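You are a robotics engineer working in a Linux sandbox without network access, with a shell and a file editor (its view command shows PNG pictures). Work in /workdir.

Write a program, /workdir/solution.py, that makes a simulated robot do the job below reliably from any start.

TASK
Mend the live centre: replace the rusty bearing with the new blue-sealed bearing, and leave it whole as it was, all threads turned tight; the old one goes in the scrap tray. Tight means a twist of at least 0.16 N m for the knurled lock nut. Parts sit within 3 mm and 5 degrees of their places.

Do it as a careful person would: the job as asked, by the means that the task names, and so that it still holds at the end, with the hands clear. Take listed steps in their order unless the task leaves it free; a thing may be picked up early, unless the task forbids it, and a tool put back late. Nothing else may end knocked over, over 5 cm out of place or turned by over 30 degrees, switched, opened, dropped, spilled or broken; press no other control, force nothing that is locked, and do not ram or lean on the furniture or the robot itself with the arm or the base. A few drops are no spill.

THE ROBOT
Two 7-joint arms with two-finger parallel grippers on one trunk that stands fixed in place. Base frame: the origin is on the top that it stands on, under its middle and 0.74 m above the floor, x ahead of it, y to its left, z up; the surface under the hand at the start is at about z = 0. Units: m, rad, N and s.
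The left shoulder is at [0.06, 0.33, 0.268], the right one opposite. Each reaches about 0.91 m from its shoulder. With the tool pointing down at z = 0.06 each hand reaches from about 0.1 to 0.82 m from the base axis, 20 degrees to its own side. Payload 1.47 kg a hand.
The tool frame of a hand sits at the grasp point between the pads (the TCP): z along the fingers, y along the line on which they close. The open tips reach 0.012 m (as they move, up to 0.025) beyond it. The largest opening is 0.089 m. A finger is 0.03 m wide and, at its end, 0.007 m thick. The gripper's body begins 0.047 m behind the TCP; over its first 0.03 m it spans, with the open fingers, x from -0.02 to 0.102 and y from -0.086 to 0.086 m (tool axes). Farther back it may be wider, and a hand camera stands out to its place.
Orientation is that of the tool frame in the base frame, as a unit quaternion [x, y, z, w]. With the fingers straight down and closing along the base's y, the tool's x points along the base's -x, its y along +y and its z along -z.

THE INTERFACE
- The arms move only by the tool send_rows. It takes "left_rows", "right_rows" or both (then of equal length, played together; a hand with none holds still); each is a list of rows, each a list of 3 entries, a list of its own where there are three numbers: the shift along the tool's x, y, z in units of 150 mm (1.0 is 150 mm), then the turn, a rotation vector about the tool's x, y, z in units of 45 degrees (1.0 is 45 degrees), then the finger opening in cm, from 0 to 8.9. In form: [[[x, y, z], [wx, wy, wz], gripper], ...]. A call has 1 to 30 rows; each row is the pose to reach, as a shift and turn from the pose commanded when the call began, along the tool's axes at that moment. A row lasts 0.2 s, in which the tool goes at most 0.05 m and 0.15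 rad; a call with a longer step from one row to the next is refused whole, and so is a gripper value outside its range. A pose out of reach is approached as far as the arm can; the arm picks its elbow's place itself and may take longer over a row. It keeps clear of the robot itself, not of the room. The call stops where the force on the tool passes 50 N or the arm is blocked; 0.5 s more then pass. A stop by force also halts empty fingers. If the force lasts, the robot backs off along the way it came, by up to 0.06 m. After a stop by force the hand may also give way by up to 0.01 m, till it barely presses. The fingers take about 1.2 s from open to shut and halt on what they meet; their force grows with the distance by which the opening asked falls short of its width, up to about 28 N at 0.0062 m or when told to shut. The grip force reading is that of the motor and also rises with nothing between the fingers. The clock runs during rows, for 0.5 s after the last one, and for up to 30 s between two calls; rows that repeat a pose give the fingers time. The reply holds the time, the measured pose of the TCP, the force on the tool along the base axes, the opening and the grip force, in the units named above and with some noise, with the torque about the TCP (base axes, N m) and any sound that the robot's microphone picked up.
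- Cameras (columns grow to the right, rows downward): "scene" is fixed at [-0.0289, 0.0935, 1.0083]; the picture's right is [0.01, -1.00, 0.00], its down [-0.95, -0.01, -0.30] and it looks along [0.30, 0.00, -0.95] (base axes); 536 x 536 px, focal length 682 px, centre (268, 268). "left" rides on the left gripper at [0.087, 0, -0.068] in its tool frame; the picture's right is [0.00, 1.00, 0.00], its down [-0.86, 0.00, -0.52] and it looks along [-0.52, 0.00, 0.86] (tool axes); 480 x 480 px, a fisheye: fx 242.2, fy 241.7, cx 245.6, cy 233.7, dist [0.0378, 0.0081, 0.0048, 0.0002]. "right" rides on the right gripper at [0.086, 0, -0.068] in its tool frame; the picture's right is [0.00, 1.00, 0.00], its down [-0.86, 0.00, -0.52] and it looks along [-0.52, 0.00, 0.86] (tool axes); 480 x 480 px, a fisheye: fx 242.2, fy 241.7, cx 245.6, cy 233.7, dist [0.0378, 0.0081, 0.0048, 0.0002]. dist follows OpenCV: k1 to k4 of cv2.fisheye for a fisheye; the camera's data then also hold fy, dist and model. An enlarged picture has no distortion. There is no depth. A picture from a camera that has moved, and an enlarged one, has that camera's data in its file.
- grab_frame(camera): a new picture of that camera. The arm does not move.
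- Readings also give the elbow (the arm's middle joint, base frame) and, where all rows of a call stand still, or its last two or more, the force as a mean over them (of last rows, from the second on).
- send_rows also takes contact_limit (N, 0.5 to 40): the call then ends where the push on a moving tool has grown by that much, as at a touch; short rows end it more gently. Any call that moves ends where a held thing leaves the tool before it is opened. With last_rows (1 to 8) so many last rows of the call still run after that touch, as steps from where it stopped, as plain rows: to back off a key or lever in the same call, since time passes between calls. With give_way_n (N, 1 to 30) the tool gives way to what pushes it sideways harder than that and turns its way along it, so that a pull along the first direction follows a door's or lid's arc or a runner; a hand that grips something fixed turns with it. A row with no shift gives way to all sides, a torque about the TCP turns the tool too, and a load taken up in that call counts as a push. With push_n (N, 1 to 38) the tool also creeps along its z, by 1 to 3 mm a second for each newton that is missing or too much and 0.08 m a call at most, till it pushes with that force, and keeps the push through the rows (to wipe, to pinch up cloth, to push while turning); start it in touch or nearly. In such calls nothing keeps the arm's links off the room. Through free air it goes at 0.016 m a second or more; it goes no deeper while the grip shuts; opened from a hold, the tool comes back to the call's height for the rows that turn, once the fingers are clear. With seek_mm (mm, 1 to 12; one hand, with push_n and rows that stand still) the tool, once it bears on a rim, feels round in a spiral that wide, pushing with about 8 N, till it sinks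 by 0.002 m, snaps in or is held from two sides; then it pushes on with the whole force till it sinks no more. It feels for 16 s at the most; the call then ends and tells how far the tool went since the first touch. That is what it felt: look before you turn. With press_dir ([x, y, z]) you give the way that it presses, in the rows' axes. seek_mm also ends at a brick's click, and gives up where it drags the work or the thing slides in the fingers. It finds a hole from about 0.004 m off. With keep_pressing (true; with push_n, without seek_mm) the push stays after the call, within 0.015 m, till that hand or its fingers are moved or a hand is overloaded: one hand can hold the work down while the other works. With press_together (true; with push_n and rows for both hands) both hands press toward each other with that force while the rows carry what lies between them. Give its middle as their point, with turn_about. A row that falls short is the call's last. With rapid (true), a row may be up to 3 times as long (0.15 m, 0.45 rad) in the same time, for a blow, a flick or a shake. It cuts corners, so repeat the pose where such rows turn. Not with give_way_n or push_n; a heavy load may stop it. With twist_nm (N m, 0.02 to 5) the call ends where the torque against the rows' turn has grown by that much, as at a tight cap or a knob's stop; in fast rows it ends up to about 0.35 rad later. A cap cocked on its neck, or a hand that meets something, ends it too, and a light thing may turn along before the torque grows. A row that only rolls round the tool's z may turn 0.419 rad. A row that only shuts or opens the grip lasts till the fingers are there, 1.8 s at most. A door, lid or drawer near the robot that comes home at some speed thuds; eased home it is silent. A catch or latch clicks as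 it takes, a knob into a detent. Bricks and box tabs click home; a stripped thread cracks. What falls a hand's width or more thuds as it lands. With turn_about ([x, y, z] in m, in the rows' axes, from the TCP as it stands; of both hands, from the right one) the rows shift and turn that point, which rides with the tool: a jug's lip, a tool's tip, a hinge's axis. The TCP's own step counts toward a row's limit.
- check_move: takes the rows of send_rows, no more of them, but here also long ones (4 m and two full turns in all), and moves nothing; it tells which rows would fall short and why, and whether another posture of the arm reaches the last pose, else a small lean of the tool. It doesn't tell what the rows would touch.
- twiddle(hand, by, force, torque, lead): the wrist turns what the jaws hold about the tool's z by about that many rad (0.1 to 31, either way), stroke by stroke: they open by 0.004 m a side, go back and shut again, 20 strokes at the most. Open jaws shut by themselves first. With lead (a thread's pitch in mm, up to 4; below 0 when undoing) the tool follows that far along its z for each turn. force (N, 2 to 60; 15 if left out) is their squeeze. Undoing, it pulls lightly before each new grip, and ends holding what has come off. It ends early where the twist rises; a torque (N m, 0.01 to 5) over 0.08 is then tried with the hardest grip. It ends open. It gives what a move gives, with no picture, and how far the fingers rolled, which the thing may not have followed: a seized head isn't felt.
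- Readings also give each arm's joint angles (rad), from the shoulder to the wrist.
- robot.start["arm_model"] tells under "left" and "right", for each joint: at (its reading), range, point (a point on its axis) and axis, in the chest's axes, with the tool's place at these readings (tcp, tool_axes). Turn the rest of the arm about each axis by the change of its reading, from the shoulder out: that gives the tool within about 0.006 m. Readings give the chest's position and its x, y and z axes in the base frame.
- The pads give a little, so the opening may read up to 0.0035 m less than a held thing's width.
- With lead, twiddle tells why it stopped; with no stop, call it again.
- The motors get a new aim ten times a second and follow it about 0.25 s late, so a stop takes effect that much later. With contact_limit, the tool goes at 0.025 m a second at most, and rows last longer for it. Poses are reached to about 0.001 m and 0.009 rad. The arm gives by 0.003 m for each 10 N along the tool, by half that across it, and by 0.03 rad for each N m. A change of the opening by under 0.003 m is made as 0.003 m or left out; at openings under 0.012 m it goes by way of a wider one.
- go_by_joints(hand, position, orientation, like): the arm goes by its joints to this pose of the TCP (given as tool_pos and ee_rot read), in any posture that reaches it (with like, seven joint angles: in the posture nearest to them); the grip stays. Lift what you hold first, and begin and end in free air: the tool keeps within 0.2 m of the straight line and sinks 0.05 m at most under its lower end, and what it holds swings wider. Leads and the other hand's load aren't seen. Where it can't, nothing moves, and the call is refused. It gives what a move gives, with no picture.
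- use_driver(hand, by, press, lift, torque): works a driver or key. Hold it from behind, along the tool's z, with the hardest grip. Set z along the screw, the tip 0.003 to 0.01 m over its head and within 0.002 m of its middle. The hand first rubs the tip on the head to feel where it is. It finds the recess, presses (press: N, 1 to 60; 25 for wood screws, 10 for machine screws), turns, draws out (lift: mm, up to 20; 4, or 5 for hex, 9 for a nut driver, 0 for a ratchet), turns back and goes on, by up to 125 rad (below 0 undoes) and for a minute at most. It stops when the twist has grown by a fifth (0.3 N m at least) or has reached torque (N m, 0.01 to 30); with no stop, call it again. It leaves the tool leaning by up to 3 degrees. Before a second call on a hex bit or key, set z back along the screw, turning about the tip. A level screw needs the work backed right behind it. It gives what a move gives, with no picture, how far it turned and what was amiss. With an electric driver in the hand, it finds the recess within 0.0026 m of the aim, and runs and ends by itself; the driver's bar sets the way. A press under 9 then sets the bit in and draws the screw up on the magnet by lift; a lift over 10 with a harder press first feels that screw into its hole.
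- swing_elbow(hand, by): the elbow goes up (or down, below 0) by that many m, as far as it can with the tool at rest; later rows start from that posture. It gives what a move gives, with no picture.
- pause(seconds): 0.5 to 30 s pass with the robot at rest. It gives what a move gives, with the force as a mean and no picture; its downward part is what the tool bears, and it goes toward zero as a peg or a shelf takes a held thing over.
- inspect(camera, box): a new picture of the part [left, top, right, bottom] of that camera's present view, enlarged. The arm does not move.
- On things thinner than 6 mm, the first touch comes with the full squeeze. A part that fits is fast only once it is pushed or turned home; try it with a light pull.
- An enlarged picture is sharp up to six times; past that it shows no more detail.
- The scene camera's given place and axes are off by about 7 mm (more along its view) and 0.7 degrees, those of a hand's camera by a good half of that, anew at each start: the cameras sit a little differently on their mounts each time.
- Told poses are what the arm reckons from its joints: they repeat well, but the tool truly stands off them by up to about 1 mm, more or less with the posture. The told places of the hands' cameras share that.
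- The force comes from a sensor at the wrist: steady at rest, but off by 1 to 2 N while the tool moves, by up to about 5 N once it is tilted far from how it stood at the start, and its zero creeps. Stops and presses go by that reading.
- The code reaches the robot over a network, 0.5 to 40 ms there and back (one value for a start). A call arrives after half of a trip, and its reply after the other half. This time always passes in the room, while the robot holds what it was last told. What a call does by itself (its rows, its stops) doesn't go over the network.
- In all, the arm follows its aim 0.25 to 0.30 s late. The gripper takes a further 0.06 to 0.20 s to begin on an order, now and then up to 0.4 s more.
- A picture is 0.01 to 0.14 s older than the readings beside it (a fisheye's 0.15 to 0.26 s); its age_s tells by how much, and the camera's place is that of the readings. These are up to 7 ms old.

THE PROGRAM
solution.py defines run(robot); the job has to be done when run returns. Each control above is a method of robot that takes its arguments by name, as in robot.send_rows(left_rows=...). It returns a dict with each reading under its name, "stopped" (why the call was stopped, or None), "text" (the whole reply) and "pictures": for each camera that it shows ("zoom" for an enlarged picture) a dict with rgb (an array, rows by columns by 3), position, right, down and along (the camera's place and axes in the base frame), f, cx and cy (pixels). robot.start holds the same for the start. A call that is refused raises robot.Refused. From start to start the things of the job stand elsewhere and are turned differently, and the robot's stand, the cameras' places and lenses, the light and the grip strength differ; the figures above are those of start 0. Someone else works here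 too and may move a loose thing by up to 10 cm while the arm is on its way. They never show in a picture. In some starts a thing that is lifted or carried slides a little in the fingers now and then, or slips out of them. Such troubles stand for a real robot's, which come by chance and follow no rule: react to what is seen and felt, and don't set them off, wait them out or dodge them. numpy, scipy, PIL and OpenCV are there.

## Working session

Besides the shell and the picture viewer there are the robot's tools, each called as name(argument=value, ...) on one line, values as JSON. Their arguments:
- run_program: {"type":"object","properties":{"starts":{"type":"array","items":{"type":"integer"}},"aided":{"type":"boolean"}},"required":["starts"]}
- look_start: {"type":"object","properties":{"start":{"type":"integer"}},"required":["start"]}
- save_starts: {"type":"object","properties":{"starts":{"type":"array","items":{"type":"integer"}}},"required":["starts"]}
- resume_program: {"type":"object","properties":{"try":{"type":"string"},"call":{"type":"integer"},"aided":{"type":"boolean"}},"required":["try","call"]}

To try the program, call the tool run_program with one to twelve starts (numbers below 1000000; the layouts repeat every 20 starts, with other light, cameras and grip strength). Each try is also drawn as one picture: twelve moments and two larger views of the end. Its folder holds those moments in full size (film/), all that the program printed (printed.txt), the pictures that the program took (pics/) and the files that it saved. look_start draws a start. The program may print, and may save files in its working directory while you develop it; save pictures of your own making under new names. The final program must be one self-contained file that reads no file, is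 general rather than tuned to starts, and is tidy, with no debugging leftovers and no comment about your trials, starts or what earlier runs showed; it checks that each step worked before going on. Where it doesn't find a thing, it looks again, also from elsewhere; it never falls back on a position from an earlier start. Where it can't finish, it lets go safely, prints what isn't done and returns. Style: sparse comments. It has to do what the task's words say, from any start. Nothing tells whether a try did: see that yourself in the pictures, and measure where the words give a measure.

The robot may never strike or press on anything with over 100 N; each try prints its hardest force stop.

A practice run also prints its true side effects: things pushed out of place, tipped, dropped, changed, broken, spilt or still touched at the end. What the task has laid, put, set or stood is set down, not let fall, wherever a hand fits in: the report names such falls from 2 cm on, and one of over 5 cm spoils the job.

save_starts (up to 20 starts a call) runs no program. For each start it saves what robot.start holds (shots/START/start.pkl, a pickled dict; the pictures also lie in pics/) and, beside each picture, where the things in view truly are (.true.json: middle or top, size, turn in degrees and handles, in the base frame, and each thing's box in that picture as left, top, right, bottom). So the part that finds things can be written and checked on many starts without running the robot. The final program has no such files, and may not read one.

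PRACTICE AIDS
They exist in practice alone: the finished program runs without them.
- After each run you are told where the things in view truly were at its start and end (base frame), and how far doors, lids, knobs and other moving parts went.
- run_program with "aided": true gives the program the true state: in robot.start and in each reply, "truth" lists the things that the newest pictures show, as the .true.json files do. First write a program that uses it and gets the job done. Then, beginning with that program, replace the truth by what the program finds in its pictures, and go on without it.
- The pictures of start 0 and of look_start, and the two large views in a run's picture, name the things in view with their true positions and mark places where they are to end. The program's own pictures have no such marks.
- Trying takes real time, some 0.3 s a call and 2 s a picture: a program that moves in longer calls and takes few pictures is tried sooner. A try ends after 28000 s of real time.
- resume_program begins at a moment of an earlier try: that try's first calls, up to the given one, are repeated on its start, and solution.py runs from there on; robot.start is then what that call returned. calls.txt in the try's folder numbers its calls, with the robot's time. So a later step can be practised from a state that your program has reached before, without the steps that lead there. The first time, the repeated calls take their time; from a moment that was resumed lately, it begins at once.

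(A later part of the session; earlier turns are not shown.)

```bash
cd /workdir && cat dev/p2.py
```

```text
# ---------------------------------------------------------------- the things of the job

SPINDLE_TOP = 0.0885
PITCH = 0.00175
YAWS = rz(np.arange(16) * np.pi / 8)


def distance(points, solid):
    """Distance to a box or cylinder given as (middle, axes, half sizes, radius about its z)."""
    middle, frame, half, radius = solid
    out = abs((points - middle) @ frame) - half
    across = np.linalg.norm(np.maximum(out[..., :2], 0), axis=-1) + np.minimum(out[..., :2].max(-1), 0) - radius
    outside = np.hypot(np.maximum(across, 0), np.maximum(out[..., 2], 0))
    return outside + np.minimum(np.maximum(across, out[..., 2]), 0)


def rod(start, end, radius):
    start, end = np.array(start, float), np.array(end, float)
    frame = Rotation.align_vectors([unit(end - start)], [UP])[0].as_matrix()
    return (start + end) / 2, frame, np.array([0, 0, np.linalg.norm(end - start) / 2]), radius


@dataclass(eq=False)
class Box:
    """A slab, or a tray if its floor lies below its height."""
    name: str
    half: np.ndarray
    height: float
    floor: float
    colour: str
    probes: list
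    ground: str = 'bench'
    base: np.ndarray = None
    frame: np.ndarray = None
    squat = False

    @property
    def size(self):
        return np.linalg.norm(self.half)

    def solid(self):
        return self.base + self.height / 2 * UP, self.frame, np.array([*self.half, self.height / 2]), 0.0

    def gap(self, points):
        hollow = self.base, self.frame, np.array([*self.half - 0.004, 1]) * (self.floor < self.height), 0.0
        return np.maximum(distance(points, self.solid()), -distance(points, hollow))

    def covers(self, points):
        return (abs((points - self.base) @ self.frame)[..., :2] < self.half).all(-1)

    def attitudes(self, fallen):
        return np.zeros((18, 3)), rz(np.arange(18) * np.pi / 18)

    def facing(self, bases, frames, eye):
        return bases, frames

    def outskirts(self, bases, frames, view):
        rim = ring(1, count=20)
        rim = rim / abs(rim).max(1, keepdims=True) * [*self.half + 0.016, 0]
        points = bases[:, None] + rim @ frames.transpose(0, 2, 1)
        return points + self.height * UP * (dot(points - bases[:, None], view.eye - points) < 0)[..., None]

    def edges(self, view, base, frame):
        side = np.repeat(frame @ rz(np.arange(4) * np.pi / 2), 16, 0)
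        half = np.repeat([self.half, self.half[::-1]] * 2, 16, 0)
        outward, along = side[:, :, 0], side[:, :, 1]
        points = base + half[:, :1] * outward + half[:, 1:] * np.tile(np.linspace(-0.88, 0.88, 16), 4)[:, None] * along
        points += self.height * UP * (dot(view.eye - points, outward) < 0)[:, None]
        return [(view, points, outward, along, self.colour, np.ones(len(points), bool))]


@dataclass(eq=False)
class Part:
    """A round part. Its circles are (radius, height, colour, colour inside or outside, near or far arc or all)."""
    name: str
    radius: float
    height: float
    seat: float
    hold: float
    circles: list
    probes: list
    ground: str = 'bench blue red'
    sided: bool = False
    base: np.ndarray = None
    frame: np.ndarray = None

    @property
    def size(self):
        return np.hypot(self.radius, self.height / 2)

    @property
    def squat(self):
        return self.height < 2 * self.radius

    @property
    def shoulder(self):
        """The height at which fingertips astride the spindle come to rest on the part."""
        return min(self.height, 0.0767)

    def rest(self, tilt):
        """The height of the middle over the ground. A tall part tapers, so it can lie with its tip down."""
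        ends = np.maximum(np.cos(tilt), -np.cos(tilt) * (1 if self.squat else 0.2))
        return self.radius * abs(np.sin(tilt)) + self.height / 2 * ends

    def solid(self):
        middle = self.base + self.height / 2 * self.frame[:, 2]
        return middle, self.frame, np.array([0, 0, self.height / 2]), self.radius

    def gap(self, points):
        return distance(points, self.solid())

    def attitudes(self, fallen):
        """Ways to stand, lean or lie over a spot: the places of the base and the axes."""
        tilts = (0.35, 0.7, 1.15, np.pi / 2) if self.squat else (1.15, np.pi / 2, 2.09)
        frames = np.concatenate([YAWS[:1], *[YAWS @ ry(tilt) for tilt in tilts if fallen]])
        return self.rest(np.arccos(frames[:, 2, 2:])) * UP - self.height / 2 * frames[:, :, 2], frames

    def facing(self, bases, frames, eye):
        """The same poses with the part's x turned to the eye, and its top too if both ends look alike."""
        axes = frames[:, :, 2]
        flip = (dot(eye - bases, axes) < self.height / 2)[:, None] & self.squat
        bases, axes = bases + self.height * flip * axes, np.where(flip, -axes, axes)
        sides = unit(np.cross(axes, eye - bases))
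        return bases, np.stack([np.cross(sides, axes), sides, axes], -1)

    def outskirts(self, bases, frames, view):
        sight = view.eye - bases - self.height / 2 * frames[:, :, 2]
        margin = 0.0015 + 3 * np.linalg.norm(sight, axis=1)[:, None, None] / view.picture['f']
        rim = ring(1, count=16)
        ends = -np.sign(np.outer(dot(sight, frames[:, :, 2]), rim[:, 0]))[..., None]
        outline = (self.radius + margin) * rim + (self.height / 2 + ends * (self.height / 2 + margin)) * UP
        return bases[:, None] + outline @ frames.transpose(0, 2, 1)

    def edges(self, view, base, frame):
        radial = ring(1, count=48) @ frame.T
        found = []
        for radius, height, colour, side, arc in self.circles:
            points = base + radius * radial + height * frame[:, 2]
            seen = arc * dot(radial, unit(view.eye - points)) > (0.08 if arc else -1)
            found.append((view, points, side * radial, np.cross(frame[:, 2], radial), colour, seen))
        return found


def bearing(name, radius, height, seat, hold, colour, inner, outer):
    circles = [(outer, height - 0.0003, colour, 1, 0), (inner, height - 0.0003, colour, -1, 0)]
    probes = [(colour, ring((inner + outer) / 2, height)), ('not-' + colour, ring(inner - 0.003, height, 6)),
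              ('not-' + colour, ring(radius, height))]
    return Part(name, radius, height, seat, hold, circles, probes)


def sleeve(name, radius, height, seat, hold, colour, bore, shine='', shade='', more=()):
    circles = [(radius, height - 0.0005, colour, 1, -1), (radius, 0.0005, colour, 1, 1),
               (bore, height - 0.0005, colour, -1, 1), (bore, 0.0005, colour, -1, -1), *more]
    wall = max((radius + bore) / 2, radius - 0.003)
    probes = [(f'{colour} {shine}', ring(wall, height - 0.001)), (f'{colour} {shade}', ring(wall, 0.002, 8, 2.0))]
    return Part(name, radius, height, seat, hold, circles, probes)


def make_things():
    slab = lattice([-0.053, -0.035, -0.012, 0.012, 0.035, 0.053], [-0.035, -0.018, 0.0, 0.018, 0.035], [0.014])
    slab = slab.reshape(-1, 3)
    slab = slab[(np.hypot(slab[:, 0], slab[:, 1]) > 0.033) & (abs(slab[:, 0] * slab[:, 1]) < 0.0015)]
    plate = Box('plate', np.array([0.06, 0.0415]), 0.014, 0.014, 'blue', [('blue', slab)])
    tub = lattice([-0.058, -0.03, 0, 0.03, 0.058], [-0.043, -0.022, 0, 0.022, 0.043], [0.027]).reshape(-1, 3)
    tray = Box('scrap tray', np.array([0.065, 0.05]), 0.028, 0.004, 'red', [('red', tub)])
    cone = Part('cone head', 0.026, 0.089, 0.032, 0.05,
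                [(0.026, 0.054, 'grey', 1, 1), (0.026, 0.036, 'dark', -1, 1), (0.026, 0.031, 'dark', 1, 1),
                 (0.006, 0.089, 'grey', 1, -1)],
                [('steel glare', ring(0.004, 0.086, 8)), ('line', ring(0.026, 0.0335, 10, 0.9)),
                 ('steel bench', np.vstack([ring(0.012, 0.078, 6), ring(0.021, 0.062, 6)]))])
    nut = sleeve('lock nut', 0.0148, 0.013, 0.077, 0.0275, 'black', 0.006,
                 more=[(0.0146, 0.013, 'grey', 1, 1), (0.0065, 0.013, 'grey', -1, -1)])
    nut.probes = [('black steel', ring(0.0115, 0.013)),
                  ('black', np.vstack([ring(0.0145, 0.005, 6, 0.9), ring(-0.003, 0.013, 3, 1.0)]))]
    cone.sided = nut.sided = True
    red = bearing('red bearing', 0.0175, 0.011, 0.066, 0.0259, 'red', 0.01, 0.0153)
    spacer = sleeve('spacer', 0.015, 0.018, 0.048, 0.029, 'brass', 0.0103, shine='glare', shade='dark')
    rusty = sleeve('rusty bearing', 0.021, 0.012, 0.036, 0.0253, 'rust', 0.01, shade='dark')
    blue = bearing('blue bearing', 0.021, 0.012, 0.036, 0.0253, 'blue', 0.0125, 0.0183)
    spindle = Part('spindle', 0.016, SPINDLE_TOP, 0.0, 0.0, [], [])
    return plate, tray, spindle, cone, nut, red, spacer, rusty, blue


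def vote(views, votes, thing, bases, frames):
    batches = np.array_split(np.arange(len(bases)), len(bases) // 20000 + 1)
    scores = [np.concatenate([scan(view, thing, bases[k], frames[k]) for k in batches]) for view in views]
    return np.sort(scores, 0)[-votes:].mean(0)


def polish(views, votes, part, base, frame):
    """Lets a part that may be propped up on something drift in place and tilt to where it scores best."""
    noise = np.random.default_rng(0).normal(size=(2, 1500, 3)) * (np.arange(1500) > 0)[:, None]
    for spread in (0.008, 0.006, 0.004, 0.002, 0.001):
        frames = turn(spread / part.size * noise[0]) @ frame
        bases = base + part.height / 2 * (frame[:, 2] - frames[:, :, 2]) + spread * noise[1]
        score = vote(views, votes, part, bases, frames)
        base, frame = bases[np.argmax(score)], frames[np.argmax(score)]
    (base,), (frame,) = part.facing(base[None], frame[None], base + 9 * UP)
    return score.max(), base, frame


def search(views, thing, others, middle, reach, step, votes=1, fallen=False):
    """Scans round a place for a thing. Returns up to four finds (score, base, axes), by the best views' votes."""
    step *= 3 if isinstance(thing, Box) else 1
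    across = np.arange(-reach, reach, step)
    spots = lattice(middle[0] + across, middle[1] + across, [0.0])[:, :, 0]
    tinted = [view.shows(thing.probes[0][0], spots + thing.height / 2 * UP) > 0.5 for view in views]
    spots = spots[maximum_filter(np.any(tinted, 0), int(1.4 * thing.size / step))]
    for other in others:
        if isinstance(other, Box) and isinstance(thing, Part):
            spots[other.covers(spots), 2] = other.floor

    def room(height):
        return np.min([np.ones(len(spots)), *[other.gap(spots + height * UP) for other in others]], 0)[:, None]

    shifts, frames = thing.attitudes(fallen)
    leaning = abs(frames[:, 2, 2] - 0.5) < 0.49
    spot, attitude = np.nonzero((room(0.01) > 0.003) & ~(leaning & (room(thing.size + 0.001) > thing.size)))
    bases, frames = spots[spot] + shifts[attitude], frames[attitude]
    score = vote(views, votes, thing, bases, frames) - 0.04 * leaning[attitude]
    finds = []
    while len(finds) < 4 and score.max(initial=0) > 0.2:
        best = np.argmax(score)
        near = np.linalg.norm(spots[spot] - spots[spot[best]], axis=1) < 0.03
        alike = near & (attitude == attitude[best]) & (score > score[best] - 0.03)
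        finds.append((score[best], bases[alike].mean(0), frames[best]))
        score[near] = 0
    return finds
```

```bash
cd /workdir && cat dev/p3.py
```

```text
# ---------------------------------------------------------------- the arms

UPPER, FORE, WRIST = np.array([[0.0525, 0, 0.293], [-0.0775, 0, 0.3425], [-0.076, 0, 0.2468]])
TIP = 0.025
WIDEST = 0.089


class Trouble(Exception):
    """The job cannot go on."""


class Mishap(Exception):
    """A step went wrong and may be tried again."""


class Bump(Exception):
    """The hand was stopped on a way that seemed free."""


class Link:
    """Passes calls on to the robot, keeps its newest readings and ends a job that runs on and on."""

    def __init__(self, robot):
        self.robot, self.readings, self.calls_left = robot, dict(robot.start), 1500

    def __call__(self, control, **arguments):
        self.calls_left -= 1
        if self.calls_left == 0:
            raise Trouble('too many attempts')
        reply = getattr(self.robot, control)(**arguments)
        self.readings.update(reply)
        return reply


class Arm:
    def __init__(self, link, name):
        self.link, self.name = link, name
        self.sign = -1 if name == 'left' else 1
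        model = link.readings['arm_model'][name]
        self.shoulder = np.add(link.readings['chest position'], model['point'][0])
        self.limits = np.array(model['range']).T
        self.pos, self.rot = self.pose()
        self.opening = min(float(self.read('grip_width')), WIDEST)
        self.mount = np.zeros(6)
        self.held = self.grip = None

    def read(self, name):
        return np.array(self.link.readings[f'{self.name}_{name}'])

    def pose(self):
        return self.read('tool_pos'), Rotation.from_quat(self.read('ee_rot')).as_matrix()

    def posture(self, pos, rot):
        """The joint angles that reach the poses with the elbow upright, or NaN."""
        upper, fore = np.linalg.norm(UPPER), np.linalg.norm(FORE)
        crank, kink = np.arctan2(UPPER[0], UPPER[2]), np.arctan2(FORE[0], FORE[2])
        along = rot[..., 2]
        ahead = unit(np.cross(np.cross(UP, pos - self.shoulder), along))
        for _ in range(8):
            wrist = pos - WRIST[2] * along - WRIST[0] * ahead - self.shoulder
            cosine = (dot(wrist, wrist) - upper ** 2 - fore ** 2) / (2 * upper * fore)
            bend = np.arccos(np.clip(cosine, -1, 1))
            heading = np.arctan2(wrist[..., 1], wrist[..., 0])
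            lean = np.arccos(unit(wrist)[..., 2]) - crank - np.arctan2(fore * np.sin(bend), upper + fore * cosine)
            forearm = rz(heading) @ ry(lean + bend + crank - kink)
            side = unit(np.cross(forearm[..., 2], along))
            before, ahead = ahead, np.cross(side, along)
        x, y, z = np.moveaxis((along[..., None, :] @ forearm)[..., 0, :], -1, 0)
        roll = np.arctan2(-dot(side, rot[..., 0]), -dot(ahead, rot[..., 0]))
        joints = np.stack([self.sign * heading, lean, 0 * lean, bend + crank - kink, self.sign * np.arctan2(y, x),
                           np.arccos(np.clip(z, -1, 1)), self.sign * roll], -1)
        return np.where(((cosine < 0.97) & (dot(before, ahead) > 0.999))[..., None], joints, np.nan)

    def effort(self, joints):
        slack = np.minimum(joints - self.limits[0], self.limits[1] - joints)
        cost = (np.maximum(1.5 - 10 * slack, 0) ** 2).sum(-1) + 200 * (slack.min(-1) < 0.02)
        return np.nan_to_num(cost, nan=np.inf)

    def chain(self, joints):
        """The places of elbow, wrist and tool, and the tool's axes."""
        q = np.moveaxis(np.nan_to_num(joints), -1, 0)
        upper = rz(self.sign * q[0]) @ ry(q[1]) @ rz(self.sign * q[2])
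        fore = upper @ ry(q[3])
        last = fore @ rz(self.sign * q[4]) @ ry(q[5])
        elbow = self.shoulder + upper @ UPPER
        wrist = elbow + fore @ FORE
        return elbow, wrist, wrist + last @ WRIST, last @ rz(self.sign * q[6] + np.pi)

    def spheres(self, joints, opening):
        """Middles and radii of balls that cover the hand's load, the fingertips, the rest of the hand and the arm."""
        elbow, wrist, pos, rot = self.chain(joints)
        half = opening / 2
        load = (*self.grip[0] + 0.7 * self.held.radius * self.grip[1], self.held.radius) if self.held else (0, 0, 0, 0)
        hand = [load, *[(x, s * (half + 0.004), 0.017, 0.007) for x in (-0.009, 0.009) for s in (-1, 1)],
                *[(0, s * y, z, r) for s in (-1, 1) for y, z, r in
                  ((half + 0.008, -0.008, 0.016), (half + 0.02, -0.045, 0.022), (0.035, -0.08, 0.034))],
                (0.055, 0, -0.09, 0.022), (0.1, 0, -0.083, 0.028), (-0.04, 0, -0.092, 0.024),
                (0, 0, -0.14, 0.042), (0, 0, -0.2, 0.045), (0, 0, -0.26, 0.045)]
        hand = np.array(hand)
        middles = pos[..., None, :] + hand[:, :3] @ np.swapaxes(rot, -1, -2)
        links = np.stack([wrist + share * (elbow - wrist) for share in (0, 0.33, 0.67, 1)], -2)
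        return np.concatenate([middles, links], -2), np.concatenate([hand[:, 3], [0.06, 0.06, 0.07, 0.08]])

    def gap(self, points):
        elbow, wrist, pos, _ = self.chain(self.read('joint angles'))
        joints = [0.7 * self.shoulder + 0.3 * elbow, elbow, wrist, pos]
        return np.min([distance(points, rod(*ends, 0.0)) for ends in zip(joints, joints[1:])], 0) - 0.125

    def rows(self, poses):
        return [[(self.rot.T @ (pos - self.pos) / 0.15).tolist(),
                 (Rotation.from_matrix(self.rot.T @ rot).as_rotvec() / (np.pi / 4)).tolist(), float(100 * opening)]
                for pos, rot, opening in poses]

    def is_at(self, pos, rot):
        at, axes = self.pose()
        return np.linalg.norm(at - pos) < 0.005 and Rotation.from_matrix(rot.T @ axes).magnitude() < 0.04

    def excess(self, part, axis):
        """How much wider the fingers stand than a part is whose axis lies so in the hand."""
        return self.read('grip_width') - (part.height if abs(axis[1]) > 0.7 else 2 * part.radius)

    def check_hold(self):
        if self.held and not self.opening and self.excess(self.held, self.grip[1]) < -0.005:
            part, self.held = self.held, None
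            part.base = self.pos
            raise Mishap(f'the {part.name} has slipped out')

    def follow(self, poses, **options):
        """Plays poses (place, axes, opening) and keeps track of the commanded one. Returns whether all were reached."""
        reply = self.link('send_rows', **{f'{self.name}_rows': self.rows(poses)}, **options)
        pos, rot, self.opening = poses[-1]
        arrived = not reply['stopped'] and self.is_at(pos, rot)
        at, axes = self.pose()
        if arrived and 'push_n' not in options:
            self.pos, self.rot = pos, rot
        elif 'measured' in (reply['stopped'] or '') or np.linalg.norm((at - pos)[:2]) > 0.0015:
            self.pos, self.rot = at, axes
        else:
            self.pos = pos + UP * (at - pos)
            self.rot = rz(Rotation.from_matrix(axes @ rot.T).as_rotvec()[2]) @ rot
        self.check_hold()
        return arrived

    def line(self, pos, rot=None, step=0.03, **options):
        rot = self.rot if rot is None else rot
        way = Rotation.from_matrix(rot @ self.rot.T).as_rotvec()
        count = int(max(np.linalg.norm(pos - self.pos) / step, np.linalg.norm(way) / 0.14)) + 1
        poses = [(self.pos + share * (pos - self.pos), turn(share * way) @ self.rot, self.opening)
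                 for share in np.arange(1, count + 1) / count]
        return all(self.follow(poses[k:k + 30], **options) for k in range(0, count, 30))

    def still(self, count=2, opening=None, **options):
        return self.follow([(self.pos, self.rot, self.opening if opening is None else opening)] * count, **options)

    def can_play(self, poses):
        reply = self.link('check_move', **{f'{self.name}_rows': self.rows(poses)})
        return 'every row is in reach' in reply['text']

    def glide(self, pos, rot):
        """Goes by rows along the way that the joints would take."""
        places, rots = self.chain(np.linspace(self.read('joint angles'), self.posture(pos, rot), 7)[1:-1])[2:]
        stops = [*zip(places, rots), (pos, rot)]
        return self.can_play([(*stop, self.opening) for stop in stops]) and all(self.line(*stop) for stop in stops)

    def swing(self, pos, rot):
        try:
            reply = self.link('go_by_joints', hand=self.name, position=pos.tolist(),
                              orientation=Rotation.from_matrix(rot).as_quat().tolist(),
                              like=self.posture(pos, rot).tolist())
        except self.link.robot.Refused:
            return self.glide(pos, rot)
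        arrived = not reply['stopped'] and self.is_at(pos, rot)
        self.pos, self.rot = (pos, rot) if arrived else self.pose()
        self.check_hold()
        if 'force' in (reply['stopped'] or ''):
            raise Bump
        return arrived

    def look(self):
        time.sleep(0.25)
        return View(self.link('grab_frame', camera=self.name)['pictures'][self.name], self.pose(), self.mount)

    def zoom(self, view, middle, radius):
        """An enlarged picture of a ball that lies in the present view."""
        half = np.clip(view.picture['f'] * radius / np.linalg.norm(middle - view.eye), 30, 170)
        size = view.picture['rgb'].shape[0]
        column, row = np.clip(view.project(middle), half, size - half - 1)
        box = [int(edge) for edge in (column - half, row - half, column + half, row + half)]
        picture = self.link('inspect', camera=self.name, box=box)['pictures']['zoom']
        return View(picture, view.tool, self.mount, view.bench)


# ---------------------------------------------------------------- the room

class Room:
    """The space over the bench. A cell is free if the bench was seen through it, or if nothing could hold it up."""
    CELL, TALLEST = 0.01, 0.28

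    def __init__(self, middle, arms):
        across = np.arange(-0.6, 0.6, self.CELL)
        self.cells = lattice(middle[0] + across, middle[1] + across, np.arange(0.005, self.TALLEST + 0.02, self.CELL))
        self.free = self.cells[..., 2] > self.TALLEST
        for foot in (np.zeros(3), *[arm.shoulder for arm in arms]):
            self.free |= np.linalg.norm((self.cells - foot)[..., :2], axis=-1) < 0.16
        self.field = None
        self.floor = lattice(middle[0] + 2 * across, middle[1] + 2 * across, [0.0])[:, :, 0]
        self.bench = np.zeros(self.floor.shape[:2], np.uint8)
        self.walls = []
        self.visited = np.array([[arm.shoulder, *arm.chain(arm.read('joint angles'))[:3]] for arm in arms])
        self.solids = [rod([0, 0, 0], [0, 0, 0.04], 0.05), rod([0, 0, 0.04], [-0.2, 0, 0.8], 0.022),
                       (np.array([-0.022, 0, 0.09]), np.eye(3), np.array([0.098, 0.025, 0.015]), 0.0)]
        for arm in arms:
            self.solids += [rod(arm.shoulder * [1, 1, 0], arm.shoulder, 0.05),
                            rod(arm.shoulder - 0.07 * UP, arm.shoulder + 0.05 * UP, 0.07)]

    def add_view(self, view):
        self.bench |= view.shows('bench', self.floor) > 0.5
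        if view.picture.get('model') == 'fisheye':
            hidden = self.cells[~self.free]
            self.free[~self.free] = (view.shows('open', hidden) > 0.5) & ~view.behind_hand(hidden)
            self.field = None

    def account_for(self, solid):
        self.free |= distance(self.cells[:, :, :1], solid) < 0.02
        self.field = None

    def raise_walls(self, plate):
        """Where the bench is last seen on either side, a wall may stand; so may one well behind the plate."""
        seen = self.floor[cv2.morphologyEx(self.bench, cv2.MORPH_OPEN, np.ones((3, 3), np.uint8)) > 0]
        side, back = plate.frame[:, 0], plate.frame[:, 1] * np.sign(plate.frame[:, 1] @ (plate.base + [0.2, 0, 0]))
        walls = [(way, (seen @ way).max(initial=-9) - 0.05) for way in (side, -side)]
        walls.append((back, plate.base @ back + 0.45))
        self.walls = [(way, max(offset, (self.visited @ way).max() + 0.1)) for way, offset in walls]

    def gap(self, points):
        if self.field is None:
            free = self.free | (distance_transform_edt(np.logical_or.accumulate(self.free, axis=2)) > 6)
            self.field = self.CELL * (distance_transform_edt(free) - distance_transform_edt(~free) - 0.5)
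        index = (points - self.cells[0, 0, 0]) / self.CELL
        gap = map_coordinates(self.field, np.moveaxis(index, -1, 0), order=1, mode='nearest')
        gap = gap + np.maximum(points[..., 2] - self.cells[0, 0, -1, 2], 0)
        return np.min([gap - 0.012, *[distance(points, solid) for solid in self.solids],
                       *[offset - points @ way for way, offset in self.walls]], 0)


class Pilot:
    """Moves an arm clear of the room, of the other arm and of the things on the bench."""

    def __init__(self, arm, other, room, things):
        self.arm, self.other, self.room, self.things = arm, other, room, things
        self.bumps = 0

    def strain(self, joints, opening, spare=()):
        """A cost that is 0 with room to spare and 1 where a centimetre of margin is missing."""
        middles, radii = self.arm.spheres(joints, opening)
        things = [thing for thing in self.things if thing.base is not None and thing not in (self.arm.held, *spare)]
        gap = np.min([obstacle.gap(middles) for obstacle in (self.room, self.other, *things)], 0)
        gap[..., 5:] = np.minimum(gap[..., 5:], middles[..., 5:, 2])
        return self.arm.effort(joints) + (np.maximum(1.2 + 100 * (radii - gap), 0) ** 2).sum(-1)

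    def cost(self, places, rots, opening, spare=()):
        return self.strain(self.arm.posture(places, rots), opening, spare)

    def turning_cost(self, places, rots, angle, opening, spare):
        joints = self.arm.posture(places, rz(np.linspace(0, angle, 7))[:, None] @ rots)
        return self.strain(joints, opening, spare).max(0) + 1000 * (np.ptp(joints[..., 6], axis=0) > np.pi)

    def travel(self, pos, rot):
        """Takes the lowest way that seems clear; after a bump, a high one."""
        arm, routes = self.arm, []
        if arm.is_at(pos, rot):
            return arm.line(pos, rot)
        for height in (0, 0.17, 0.2, 0.25, 0.33, 0.42):
            stops = [(np.append(at[:2], height), axes) for at, axes in ((arm.pos, arm.rot), (pos, rot))
                     if at[2] < height - 0.01] + [(pos, rot)]
            joints = [arm.read('joint angles'), *[arm.posture(*stop) for stop in stops]]
            path = np.concatenate([np.linspace(*leg, 30) for leg in zip(joints, joints[1:])])
            strain = self.strain(path, arm.opening)
            climb = max(height, arm.pos[2], pos[2]) * (1 + 7 * bool(arm.held) - 20 * self.bumps)
            routes.append((strain.max() + strain.mean() + climb + 0.01 * len(stops), stops))
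        routes.sort(key=lambda route: route[0])
        try:
            return any(all(arm.swing(*stop) for stop in stops)
                       for cost, stops in routes[:3] if cost < min(routes[0][0] + 3, 1e6))
        except Bump:
            self.bumps = 1
            return False

    def hover(self, places, rots, lift, opening, extra=0.0, spare=()):
        """Goes to where the hand can come straight forward to the best of the given poses. Returns its index."""
        arm = self.arm
        behind = places - lift * rots[:, :, 2]
        joints = arm.posture(behind, rots)
        on_the_way = [self.cost(places + share * (behind - places), rots, opening, spare) for share in (0.3, 0.6, 1)]
        cost = self.cost(places, rots, opening, spare) + np.max(on_the_way, 0) + extra
        joints = np.nan_to_num(joints)
        cost += 0.1 * abs(joints - arm.read('joint angles')).max(-1)
        for _ in range(8):
            best = np.argmin(cost)
            if cost[best] > 100:
                break
            if self.travel(behind[best], rots[best]) and arm.can_play([(places[best], rots[best], arm.opening)]):
                return best
            cost += 4 * np.exp(-abs(joints - joints[best]).max(-1) / 0.5)
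            cost[best] = np.inf
        raise Mishap('the hand cannot get there')
```

```bash
cd /workdir && head -c 29000 dev/p4.py
```

```text
# ---------------------------------------------------------------- the job

HOVER = 0.112
STROKE = 2.5
QUARTER = np.pi / 2
TIGHT = 0.16
PITCHES = [0, -0.2, 0.2, -0.4, 0.4, -0.55, 0.55, -0.7, 0.7, -0.85, 0.85]
SHIFTS = [0, -0.006, 0.006, -0.011, 0.011]
HEADINGS = np.arange(6) * np.pi / 3
FLAT = np.array([1.0, 1.0, 0.0])


def axis_in_hand(part, rots):
    """The part's axis in the tool's axes. Unless it is sided, the end nearer to the hand counts as its top."""
    axes = part.frame[:, 2] @ rots
    return axes * np.where(part.sided | (axes @ [0.3, 0, -1] > 0), 1, -1)[..., None]


def landing(part, axes):
    """The pitch at which the hand puts a part down, and the tilt at which that will rest: on foot, side or head."""
    skew, endwise = np.arctan2(axes[..., 0], -axes[..., 2]), abs(axes[..., 1]) > 0.7
    low, high, slack = (-0.45, 0.87, 0.72) if part.squat else (-0.7, 1.2, 0.2)
    lean = abs(skew - np.clip(skew, low, high))
    tilt = np.select([endwise, lean < slack, lean < QUARTER + 0.3], [QUARTER, 0, QUARTER], np.pi)
    return np.clip(skew - np.copysign(tilt, skew), low, high) * ~endwise, tilt


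def pick_poses(part, pitches=(0,), shifts=(0,)):
    """Tool poses that take a part with the ends of the pads, and how awkward each is."""
    middle, axis = part.solid()[0], part.frame[:, 2]
    tilt = np.arccos(np.clip(axis[2], -1, 1))
    headings, foot = np.arange(16) * np.pi / 8, middle + (part.hold - TIP - part.height / 2) * UP
    if np.sin(tilt) > 0.1:
        endwise = part.squat and abs(axis[2]) < 0.2
        headings = np.arctan2(axis[1], axis[0]) + QUARTER * np.arange(0, 4, 1 if endwise else 2)
        foot = middle - 0.65 * part.rest(tilt) * UP
    heading, shift, pitch = lattice(headings, shifts, pitches).reshape(-1, 3).T
    rots = rz(heading) @ DOWN @ ry(pitch)
    slope, axes = rots[:, 2, :1], axis_in_hand(part, rots)
    foot = foot + shift[:, None] * rz(heading)[:, :, 0] + UP * (0.015 * abs(slope) - 0.016 * slope ** 2)
    places = foot - TIP * rots[:, :, 2] + 0.016 * slope * rots[:, :, 0]
    skew = np.arccos(np.clip(-axes[:, 2], -1, 1))
    return places, rots, tilt + skew + landing(part, axes)[1] + abs(slope[:, 0]) / 2 + 40 * abs(shift)


def put_poses(grip, bases, frames):
    rots = frames @ DOWN @ ry(np.arctan2(grip[1][0], -grip[1][2]))
    return bases - rots @ grip[0], rots


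class Job:
    def __init__(self, robot):
        self.link = Link(robot)
        self.arms = [Arm(self.link, name) for name in ('left', 'right')]
        self.things = make_things()
        self.plate, self.tray, self.spindle, self.cone, self.nut, self.red, self.spacer, self.rusty, self.blue = self.things
        self.stack = [self.spindle, self.rusty, self.spacer, self.red, self.nut, self.cone]
        self.arm = self.room = self.pilot = None
        self.zooms, self.blocked, self.shunned = [], [], []
        self.centred = False

    def steps(self):
        yield 'find the live centre', self.survey
        for part in (self.cone, self.nut, self.red, self.spacer):
            yield f'take off the {part.name}', lambda part=part: self.persist(self.put_by, part)
        yield 'put the rusty bearing in the scrap tray', lambda: self.persist(self.scrap, self.rusty)
        for part in (self.blue, self.spacer, self.red, self.nut, self.cone):
            yield f'fit the {part.name}', lambda part=part: self.persist(self.fit_on, part)

    # Finding things

    def others(self, thing):
        return [other for other in (self.things if isinstance(thing, Part) else (self.plate, self.tray))
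                if other.base is not None and other is not thing]

    def spot(self, thing, views, middle, reach, step=0.0025, least=0.48):
        finds = [find for view in views for find in search([view], thing, self.others(thing), middle, reach, step)]
        score, base, frame = max(finds, key=lambda find: find[0], default=(0, None, None))
        if score > least:
            thing.base, thing.frame = base, frame
        return score > least

    def glance(self):
        scene = View(self.link('grab_frame', camera='scene')['pictures']['scene'])
        return [scene, *[arm.look() for arm in self.arms]]

    def survey(self):
        pictures = self.link.readings['pictures']
        views = [View(pictures['scene']), *[View(pictures[arm.name], arm.pose()) for arm in self.arms]]
        for roll in (0.9, 0.9, 0.9, None):
            if self.spot(self.plate, views, [0.25, 0], 0.8):
                break
            if roll is None:
                raise Trouble('the live centre is not to be seen')
            for arm in self.arms:
                arm.line(arm.pos + 0.03 * UP, rz(-roll * arm.sign * np.sign(arm.read('joint angles')[6])) @ arm.rot)
            views = self.glance()
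        self.room = Room(self.plate.base, self.arms)
        self.take_in(views)
        self.choose_arm()
        self.calibrate()

    def take_in(self, views):
        for view in views:
            self.room.add_view(view)
        self.set_axis(self.plate.base)
        for thing in (self.tray, self.blue):
            self.spot(thing, views, self.plate.base, 0.5)
        for thing in (self.plate, self.tray, self.blue):
            if thing.base is not None:
                self.room.account_for(thing.solid())
        self.room.raise_walls(self.plate)

    def choose_arm(self):
        """Takes the arm that reaches everything most easily and moves the other one out of its way."""
        places = [thing.base for thing in (self.plate, self.tray, self.blue) if thing.base is not None]

        def effort(arm):
            ranges = np.linalg.norm((places - arm.shoulder)[:, :2], axis=1)
            awkward = (ranges - 0.42) ** 2 + 5 * np.maximum(abs(ranges - 0.45) - 0.21, 0)
            return arm.effort(arm.posture(*pick_poses(self.rusty)[:2])).min() + awkward.sum()

        self.arm, idle = sorted(self.arms, key=effort)
        self.pilot = Pilot(self.arm, idle, self.room, self.things)
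        pilot = Pilot(idle, self.arm, self.room, self.things)
        spots = np.concatenate([ring(radius, 0.48, 15, 1.85) for radius in (0.27, 0.33, 0.4)])
        spots, rots = np.repeat(idle.shoulder * FLAT + spots, len(YAWS), 0), np.tile(YAWS @ DOWN, (len(spots), 1, 1))
        joints = idle.posture(spots, rots)
        middles, radii = idle.spheres(joints, idle.opening)
        gap = np.min([distance(middles, rod(self.arm.shoulder + 0.2 * UP, place + 0.45 * UP, 0.0)) for place in places], 0)
        nearness = (np.maximum(0.45 + radii - gap, 0) ** 2).sum(-1)
        pilot.hover(spots, rots, 0.0, idle.opening, 15 * nearness)

    def tour(self, middle, headings, radius, height):
        """Yields views of a place from those of the headings that the hand can get to."""
        places = middle * FLAT + rz(headings) @ [radius, 0, height]
        rots = rz(headings + np.pi) @ DOWN
        joints = self.arm.posture(places, rots)
        cost = self.pilot.strain(joints, self.arm.opening)
        order = [k for k in np.argsort(joints[:, 6]) if cost[k] < np.clip(np.sort(cost)[1] + 0.1, 2, 10)]
        gaps = abs(joints[order, 6] - self.arm.read('joint angles')[6])
        for k in order[::-1] if order and gaps[-1] < gaps[0] else order:
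            if self.pilot.travel(places[k], rots[k]):
                view = self.arm.look()
                self.room.add_view(view)
                yield view

    def calibrate(self):
        """Finds the spindle's axis, and with it how the hand's camera sits on its mount."""
        arm, plate = self.arm, self.plate
        views = []
        for view in self.tour(plate.base, np.linspace(-1.75, 1.75, 5), 0.15, 0.34):
            views.append(view)
            self.zooms.append(arm.zoom(view, plate.base + 0.04 * UP, 0.1))
        if not self.spot(plate, views, plate.base, 0.1):
            raise Trouble('the live centre is not to be seen from above')
        self.take_in(views)
        for view in self.tour(plate.base, np.arange(5) * np.pi * 0.4, 0.0, 0.17):
            self.zooms.append(arm.zoom(view, plate.base + 0.04 * UP, 0.095))
        if self.fit_mount(0.02, (0.012, 0.008, 0.005, 0.003, 0.0015, 0.0015)) < 0.4:
            raise Trouble('the live centre does not look as it should')
        for view in views:
            view.remount(arm.mount)
        self.take_in(views)

    def fit_mount(self, doubt, reaches):
        arm, plate = self.arm, self.plate

        def model(x):
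            base = np.array([x[6], x[7], 0.0])
            for zoom in self.zooms:
                zoom.remount(x[:6])
            return [edge for zoom in self.zooms for edge in plate.edges(zoom, base, rz(x[8]) @ plate.frame)
                    + self.cone.edges(zoom, base + self.cone.seat * UP, np.eye(3))]

        spread = np.array([0.004] * 3 + [0.008] * 3 + [doubt, doubt, 0.2])
        x, share = fit(model, [*arm.mount, *plate.base[:2], 0], spread, reaches)
        arm.mount, plate.frame = x[:6], rz(x[8]) @ plate.frame
        self.set_axis(np.array([x[6], x[7], 0.0]))
        return share

    def set_axis(self, base):
        self.plate.base = base
        for part in self.stack:
            part.base, part.frame = base + part.seat * UP, np.eye(3)

    def confirm(self, thing):
        """Looks whether a thing still stands upright in its place, and measures that in an enlarged picture."""
        view = self.arm.look()
        zoom = self.arm.zoom(view, thing.solid()[0], thing.size + 0.03)
        if not self.spot(thing, [view, zoom], thing.base, 0.025, 0.001, 0.7 if thing is self.tray else 0.4):
            return False
        x, share = fit(lambda x: thing.edges(zoom, thing.base + [x[0], x[1], 0], rz(x[2]) @ thing.frame), np.zeros(3),
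                       np.array([0.01, 0.01, 0.2 if thing is self.tray else 1e-4]), (0.006, 0.003, 0.0015, 0.001))
        thing.base, thing.frame = thing.base + [x[0], x[1], 0], rz(x[2]) @ thing.frame
        return share > 0.35

    def hunt(self, thing):
        """Looks all round for a thing that may have moved or fallen, and closely at whatever may be it."""
        last, thing.base = self.plate.base if thing.base is None else thing.base, None
        others, finds = self.others(thing), []
        middles = last, self.plate.base, *self.plate.base + ring(0.25, count=4)
        for middle, least in zip(middles, (0.4, 0.3, 0.3, 0.3, 0.25, 0.2)):
            pairs = [(view, self.arm.zoom(view, middle * FLAT, 0.16)) for view in self.tour(middle, HEADINGS, 0.1, 0.3)]
            for views, reach in zip(zip(*pairs), (0.55, 0.18)):
                finds += [(score, base + thing.height / 2 * frame[:, 2], frame)
                          for score, base, frame in search(views, thing, others, middle, reach, 0.004, 2, True)]
            finds.sort(key=lambda find: find[0])
            while finds and finds[-1][0] > least:
                _, centre, frame = finds.pop()
                if self.room.gap(centre[None] + 0.1 * UP) > 0 and self.examine(thing, centre, frame):
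                    return
                others.append(replace(self.spindle, base=centre * FLAT, radius=0.008))
                finds = [find for find in finds if np.linalg.norm(find[1] - centre) > 0.015]
        raise Trouble(f'the {thing.name} is not to be found')

    def examine(self, thing, middle, frame):
        zooms = []
        for headings, radius, height in ((HEADINGS, 0.095, 0.22), (HEADINGS + 0.5, 0.175, 0.33)):
            if len(zooms) < 4:
                zooms += [self.arm.zoom(view, middle, thing.size + 0.05)
                          for view in self.tour(middle, headings, radius - thing.size, height)]
        if len(zooms) < 2:
            return False
        finds = search(zooms, thing, self.others(thing), middle, 0.01 + thing.size / 2, 0.0015, 4, True)[:1]
        finds.append((0.0, middle - thing.height / 2 * frame[:, 2], frame))
        score, base, frame = finds[0]
        if thing.squat and score < 0.7:
            best = max([polish(zooms, 4, thing, *find[1:]) for find in finds], key=lambda find: find[0])
            if best[0] > score + 0.12 or score < 0.47:
                score, base, frame = best
        if score > 0.47:
            thing.base, thing.frame = base, frame
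        return score > 0.47

    # Handling parts

    def lower(self, pos, guarded=0.035, limit=5, step=0.003):
        """Goes forward to a place, the last part of the way by feel. Returns how far short of it the hand stopped."""
        arm = self.arm
        way = arm.rot[:, 2]
        if (pos - arm.pos) @ way < guarded or arm.line(pos - guarded * way):
            arm.line(pos, step=step, contact_limit=limit)
        return (pos - arm.pose()[0]) @ way

    def rise(self, height):
        if height > self.arm.pos[2] + 0.002:
            self.arm.line(self.arm.pos - self.arm.rot[:, 2] * (height - self.arm.pos[2]), step=0.015)

    def take(self, part, pos):
        arm = self.arm
        self.blocked.append((pos, arm.rot))
        if self.lower(pos, 2 * part.size + 0.01) > 0.003:
            raise Mishap(f'the fingers met something on the way to the {part.name}')
        arm.still(opening=0.0)
        axis = axis_in_hand(part, arm.rot)
        if not -0.005 < arm.excess(part, axis) < 0.0013:
            raise Mishap(f'the fingers have not closed on the {part.name} as they should')
        self.blocked.pop()
        arm.held, self.centred = part, False
        arm.grip = (part.solid()[0] - arm.pos) @ arm.rot * [1, 0, 1] - part.height / 2 * axis, axis

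    def centre(self, part):
        """Grips a standing part again after a quarter turn, which leaves it in the middle of the hand."""
        arm = self.arm
        first = arm.pose()[0]
        arm.opening = 2 * part.radius + 0.012
        arm.follow([(arm.pos, arm.rot, arm.opening), *self.roll(QUARTER)])
        arm.still(opening=0.0)
        second, rot = arm.pose()
        arm.grip, self.centred = (np.array([(first - second) @ rot[:, 0], 0, arm.grip[0][2]]), -UP), True

    def release(self):
        arm, part = self.arm, self.arm.held
        pos, rot = arm.pose()
        part.base, part.frame = pos + rot @ arm.grip[0], np.eye(3)
        arm.held = None
        arm.still(opening=2 * part.radius + 0.014)
        self.rise(max(HOVER, part.base[2] + part.height) + part.hold)

    def pull_off(self, part):
        arm = self.arm
        arm.still(1, 2 * part.radius + 0.016)
        places, rots, _ = pick_poses(part)
        lift = max(HOVER - part.base[2], 0.02)
        best = self.pilot.hover(places, rots, max(lift, part.height - part.hold + 0.035), arm.opening, spare=self.stack)
        self.take(part, places[best])
        self.stack.remove(part)
        if not arm.line(places[best] + lift * UP, step=0.005):
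            self.release()
            raise Mishap(f'the {part.name} does not come off')

    def hover_to_pick(self, part):
        """Returns where the hand has to go forward to, and whether it has room for a quarter turn there."""
        places, rots, awkward = pick_poses(part, PITCHES, SHIFTS)
        turning = self.pilot.turning_cost(places, rots, QUARTER, 2 * part.radius + 0.012, [part]) + 100 * awkward
        sides = np.outer([-1, 1], part.radius + np.array([0.002, 0.006])).ravel()
        swept = places[:, None] + lattice([-0.012, 0.012], sides, [0.019]).reshape(-1, 3) @ rots.transpose(0, 2, 1)
        gap = np.min([other.gap(swept) for other in self.others(part)], (0, 2))
        slanted = rots[:, 2, 2] > -0.998
        extra = np.where(turning < 1, turning, 3 + 3 * awkward + 3 * slanted * (part.frame[2, 2] > 0.99))
        extra += np.maximum(4 - 700 * gap, 0) ** 2
        for place, rot in self.blocked:
            extra = extra + 15 * np.exp(-np.linalg.norm(places - place, axis=1) / 0.006 - abs(rots - rot).max((1, 2)) / 0.4)
        best = self.pilot.hover(places, rots, HOVER, self.arm.opening, extra, [part])
        return places[best], turning[best] < 1

    def pick_up(self, part):
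        self.arm.still(1, 2 * part.radius + 0.018)
        if part.base is None:
            self.hunt(part)
        elif part.frame[2, 2] > 0.99:
            self.hover_to_pick(part)
            if not self.confirm(part):
                self.hunt(part)
        place, roomy = self.hover_to_pick(part)
        self.take(part, place)
        if roomy:
            self.centre(part)
        self.rise(self.arm.pos[2] + HOVER)

    def fetch(self, part):
        if self.arm.held:
            return
        if part not in self.stack:
            self.pick_up(part)
        elif part is self.nut:
            self.unscrew()
        else:
            self.pull_off(part)

    def set_down(self, pos):
        short = self.lower(pos + 0.005 * self.arm.rot[:, 2], 0.03, 4)
        if not 0.0005 < short < 0.018:
            raise Mishap(f'the {self.arm.held.name} was not felt to land')
        self.release()

    def free_spots(self, part):
        """The best places on the bench for putting a part by, and their costs."""
        spots = self.plate.base + np.concatenate([ring(radius, count=24) for radius in np.arange(0.1, 0.32, 0.03)])
        room = np.min([distance(spots, thing.solid()) - 0.03 * (thing is self.cone) for thing in self.others(part)], 0)
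        room = np.minimum(room, self.room.gap(spots + 0.01 * UP)) - part.radius - 0.03 * (part is self.cone)
        reach = np.linalg.norm((spots - self.arm.shoulder)[:, :2], axis=1)
        cost = (np.maximum(5 - 100 * room, 0) ** 2 + 10 * np.linalg.norm(spots - self.plate.base, axis=1)
                + 40 * np.maximum(abs(reach - 0.45) - 0.15, 0))
        for spot in self.shunned:
            cost += 20 * (np.linalg.norm(spots - spot, axis=1) < 0.05)
        keep = np.argsort(cost)[:40]
        return spots[keep], cost[keep]

    def park(self, part):
        """Puts a part on the bench, as upright as the grip allows. One that is set on its rim is left to settle."""
        arm = self.arm
        spots, extra = self.free_spots(part)
        spots, flat = np.repeat(spots, len(YAWS), 0), np.tile(YAWS @ DOWN, (len(spots), 1, 1))
        opening = 2 * part.radius + 0.024
        turning = self.pilot.turning_cost(spots + part.hold * UP, flat, QUARTER, opening, ())
        extra = extra + np.minimum(turning.reshape(len(extra), -1).min(1), 20)
        base, axis = arm.grip
        pitch, tilt = landing(part, axis)
        rots = flat @ ry(pitch)
        axes = rots @ axis
        places = spots + part.rest(np.arccos(np.clip(axes[0, 2], -1, 1))) * UP - rots @ (base + part.height / 2 * axis)
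        places[:, 2] = np.maximum(places[:, 2], TIP * np.cos(pitch) + 0.015 * abs(np.sin(pitch)))
        best = self.pilot.hover(places, rots, HOVER, opening, np.repeat(extra, len(YAWS)))
        self.shunned.append(spots[best])
        self.set_down(places[best])
        part.frame = rz(np.arctan2(axes[best, 1], axes[best, 0])) @ ry(tilt)
        part.base = self.shunned.pop() + part.rest(tilt) * UP - part.height / 2 * part.frame[:, 2]

    def put_by(self, part):
        """Stands a part on the bench, by way of its side if it is held the wrong way round."""
        for _ in range(4):
            self.fetch(part)
            self.park(part)
            if part.frame[2, 2] > 0.99:
                return
        raise Mishap(f'the {part.name} could not be stood up')

    def hover_over_tray(self, part):
        arm, tray = self.arm, self.tray
        leans = np.repeat([0, -0.15, 0.15, -0.3, 0.3, -0.45, 0.45], len(YAWS))
        frames = turn(leans[:, None] * unit(np.cross(UP, tray.base - arm.shoulder))) @ np.tile(YAWS, (7, 1, 1))
        floor = UP * (tray.floor + part.radius * np.sin(abs(leans)))[:, None]
        places, rots = put_poses(arm.grip, tray.base + floor, frames)
        extra = 4 * abs(leans) + 2 * (rots[:, :, 1] @ tray.frame[:, 1]) ** 2
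        return places[self.pilot.hover(places, rots, HOVER, 2 * part.radius + 0.014, extra, [tray])]

    def is_scrapped(self, part):
        return (not self.arm.held and self.tray.base is not None and self.tray.covers(part.base)
                and part.solid()[0][2] < self.tray.floor + part.height)

    def scrap(self, part):
        tray = self.tray
        self.fetch(part)
        if self.arm.grip[1][2] > -0.9:
            self.put_by(part)
            self.pick_up(part)
        if tray.base is None:
            self.hunt(tray)
        self.hover_over_tray(part)
        if not self.confirm(tray):
            self.hunt(tray)
        self.set_down(self.hover_over_tray(part))
        part.base[2] = tray.floor
        if not self.confirm(tray):
            self.hunt(tray)
        if not self.is_scrapped(part):
            raise Mishap(f'the {part.name} is not in the tray')

    def fit_on(self, part):
        self.fetch(part)
        if not self.centred:
            self.put_by(part)
            self.pick_up(part)
        self.centred = False
        if self.arm.grip[1][2] > -0.998:
            raise Mishap(f'the {part.name} could not be taken from straight above')
        if part is self.nut:
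            self.screw_on()
        else:
            self.slide_on(part)
        self.release()
        if not self.feel_for(part) or abs(part.base[2] - part.seat) > 0.0025:
            raise Mishap(f'the {part.name} does not lie on its seat')

    def slide_on(self, part):
        """Lowers a part over the spindle. Where it catches on a shoulder, feels round for the way on."""
        arm = self.arm
        places, rots = put_poses(arm.grip, self.plate.base + (part.seat - 0.003) * UP, YAWS)
        best = self.pilot.hover(places, rots, HOVER - part.seat + 0.003, 2 * part.radius + 0.014, spare=self.stack)
        seat = places[best]
        for width in (3, 3, 5):
            if self.lower(seat, 1, 8, 0.002) > 0.005:
                arm.still(5, push_n=10, seek_mm=width)
            if arm.pos[2] < seat[2] + 0.009:
                return
            arm.line(seat * FLAT + (arm.pos[2] + 0.005) * UP, rots[best])
        raise Mishap(f'the {part.name} does not go down to its seat')

    def feel_for(self, part):
        """Feels for a part with the fingertips astride the spindle. Returns whether it is there, and notes how high."""
        arm = self.arm
        below = self.plate.base + (part.seat + part.shoulder + TIP - 0.006) * UP
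        lift = SPINDLE_TOP + 0.03 - part.seat
        self.rise(below[2] + lift)
        arm.still(1, 0.024)
        self.stack = [other for other in self.stack if other is not part]
        part.base, part.frame = self.plate.base + SPINDLE_TOP * UP, np.eye(3)
        self.pilot.hover(np.tile(below, (len(YAWS), 1)), YAWS @ DOWN, lift, arm.opening, spare=[*self.stack, part])
        short = self.lower(below, 1)
        self.rise(below[2] + lift)
        part.base[2] = part.seat + short - 0.006
        if short > 0.003:
            self.stack.append(part)
        return short > 0.003

    # The nut

    def roll(self, angle, step=0.418, lead=0.0):
        """Poses that turn the hand about the upright, anticlockwise from above, rising by the lead at each turn."""
        arm = self.arm
        angles = np.linspace(0, angle, int(abs(angle) / step) + 2)[1:]
        return [(arm.pos + lead * a / (2 * np.pi) * UP, rz(a) @ arm.rot, arm.opening) for a in angles]

    def hover_for_nut(self, angle):
        """Goes over the spindle, turned so that the wrist is free for a stroke."""
        arm, nut = self.arm, self.nut
        rots = YAWS @ DOWN
        places = self.plate.base + nut.seat * UP - rots @ (arm.grip[0] if arm.held else nut.hold * UP)
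        turning = self.pilot.turning_cost(places, rots, angle, 0.045, self.stack)
        self.pilot.hover(places, rots, HOVER - nut.seat, 0.045, turning, self.stack)

    def regrip(self, rot, height):
        """Opens the hand, turns it back and shuts it on the nut again. Returns the force and twist while it was open."""
        arm = self.arm
        arm.opening = 2 * self.nut.radius + 0.012
        back = self.roll(Rotation.from_matrix(rot @ arm.rot.T).as_rotvec()[2])
        pos = self.plate.base + (height + self.nut.hold) * UP
        arm.follow([(arm.pos, arm.rot, arm.opening), *back, (pos, rot, arm.opening)])
        zero = arm.read('wrist_force')[2], arm.read('ft_torque')[2]
        arm.still(1, 0.0)
        return zero

    def unscrew(self):
        arm, nut = self.arm, self.nut
        arm.still(1, 2 * nut.radius + 0.014)
        self.hover_for_nut(STROKE)
        start, weight = arm.rot, arm.read('wrist_force')[2]
        self.take(nut, nut.base + nut.hold * UP)
        height, centres = nut.base[2], []
        for stroke in range(26):
            before = arm.pose()[0]
            poses = self.roll(STROKE, 0.418 if stroke else 0.12, PITCH)
            arm.follow([*poses, *[(poses[-1][0] + 0.003 * UP, *poses[-1][1:])] * 3])
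            height = min(height + PITCH * STROKE / (2 * np.pi), SPINDLE_TOP)
            if weight - arm.read('wrist_force')[2] < 3 and arm.line(arm.pos + 0.012 * UP, step=0.002, contact_limit=6):
                self.stack.remove(nut)
                arm.grip = nut.hold * UP, -UP
                self.fit_mount(1e-6, (0.003, 0.0015, 0.0015))
                self.rise(HOVER + nut.hold)
                return
            # A nut that sits off the hand's axis leads the hand round the spindle's.
            after, rot = arm.pose()
            chord = start[:, 0] - rot[:, 0]
            offset = (after - before) @ chord / (chord @ chord)
            centres.append((before + after + offset * (start[:, 0] + rot[:, 0])) / 2)
            self.set_axis(np.mean(centres[len(centres) // 2:], 0) * FLAT)
            weight, _ = self.regrip(start, height)
        self.release()
        raise Mishap('the lock nut does not come off')

    def screw_on(self):
        arm, nut = self.arm, self.nut
        self.hover_for_nut(-STROKE)
        start, height = arm.rot, SPINDLE_TOP
        if self.lower(arm.pos + (nut.seat + 0.003 - HOVER) * UP, 1, 4, 0.002) < 0.004:
            arm.grip = arm.grip[0] - nut.height * UP, UP
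            raise Mishap('the lock nut slides over the thread, so it may be upside down')
        for stroke in range(26):
            free = arm.follow(self.roll(-STROKE, 0.418 if stroke else 0.1, PITCH), twist_nm=0.12)
            height = max(height - free * PITCH * STROKE / (2 * np.pi), nut.seat)
            _, zero = self.regrip(start, height)
            if not free:
                if self.tighten(zero):
                    return
                self.regrip(start, height)
        self.release()
        raise Mishap('the lock nut does not come tight')

    def tighten(self, zero):
        """Turns on in small steps and reads the twist at rest. Returns whether the nut has borne enough of it."""
        most = 0.0
        for _ in range(35):
            self.arm.follow(self.roll(-0.04) * 3)
            most = max(most, self.arm.read('ft_torque')[2] - zero)
            if most > 2 * TIGHT:
                break
        print(f'The lock nut has taken {most:.2f} N m.')
        return most > 1.4 * TIGHT

    # Seeing it through

    def persist(self, step, part):
        for attempt in range(7):
            try:
                if attempt:
                    self.recover(part)
                return step(part)
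            except Mishap as mishap:
                print(f'Trying again: {mishap}.')
        if not (part is self.rusty and self.is_scrapped(part)):
            raise Trouble(f'the {part.name} could not be handled')
        self.rise(HOVER + part.hold)

    def recover(self, part):
        """Backs off and, unless the hand still holds the part, finds out where it has got to."""
        arm, last = self.arm, part.base
        if arm.held:
            self.rise(HOVER + part.hold)
            return
        if not arm.opening:
            arm.still(1, 2 * part.radius + 0.016)
        if not self.feel_for(part):
            part.base = last
            self.hunt(part)

    def withdraw(self):
        """Puts down what the hand may still hold and takes the hand clear."""
        arm = self.arm
        with suppress(Mishap):
            if arm.held:
                self.rise(HOVER + arm.held.hold)
                self.park(arm.held)
        with suppress(Mishap):
            if arm.held:
                arm.line(arm.pos * FLAT, step=0.003, contact_limit=4)
                self.release()
        self.rise(0.22)


def run(robot):
    job = Job(robot)
    steps = list(job.steps())
    try:
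        while steps:
            steps[0][1]()
            steps.pop(0)
        print('The live centre is mended.')
    except (Trouble, Mishap, robot.Refused) as trouble:
        print(f'Giving up: {trouble}. Not done: {"; ".join(name for name, _ in steps)}.')
    if job.arm:
        job.withdraw()
```

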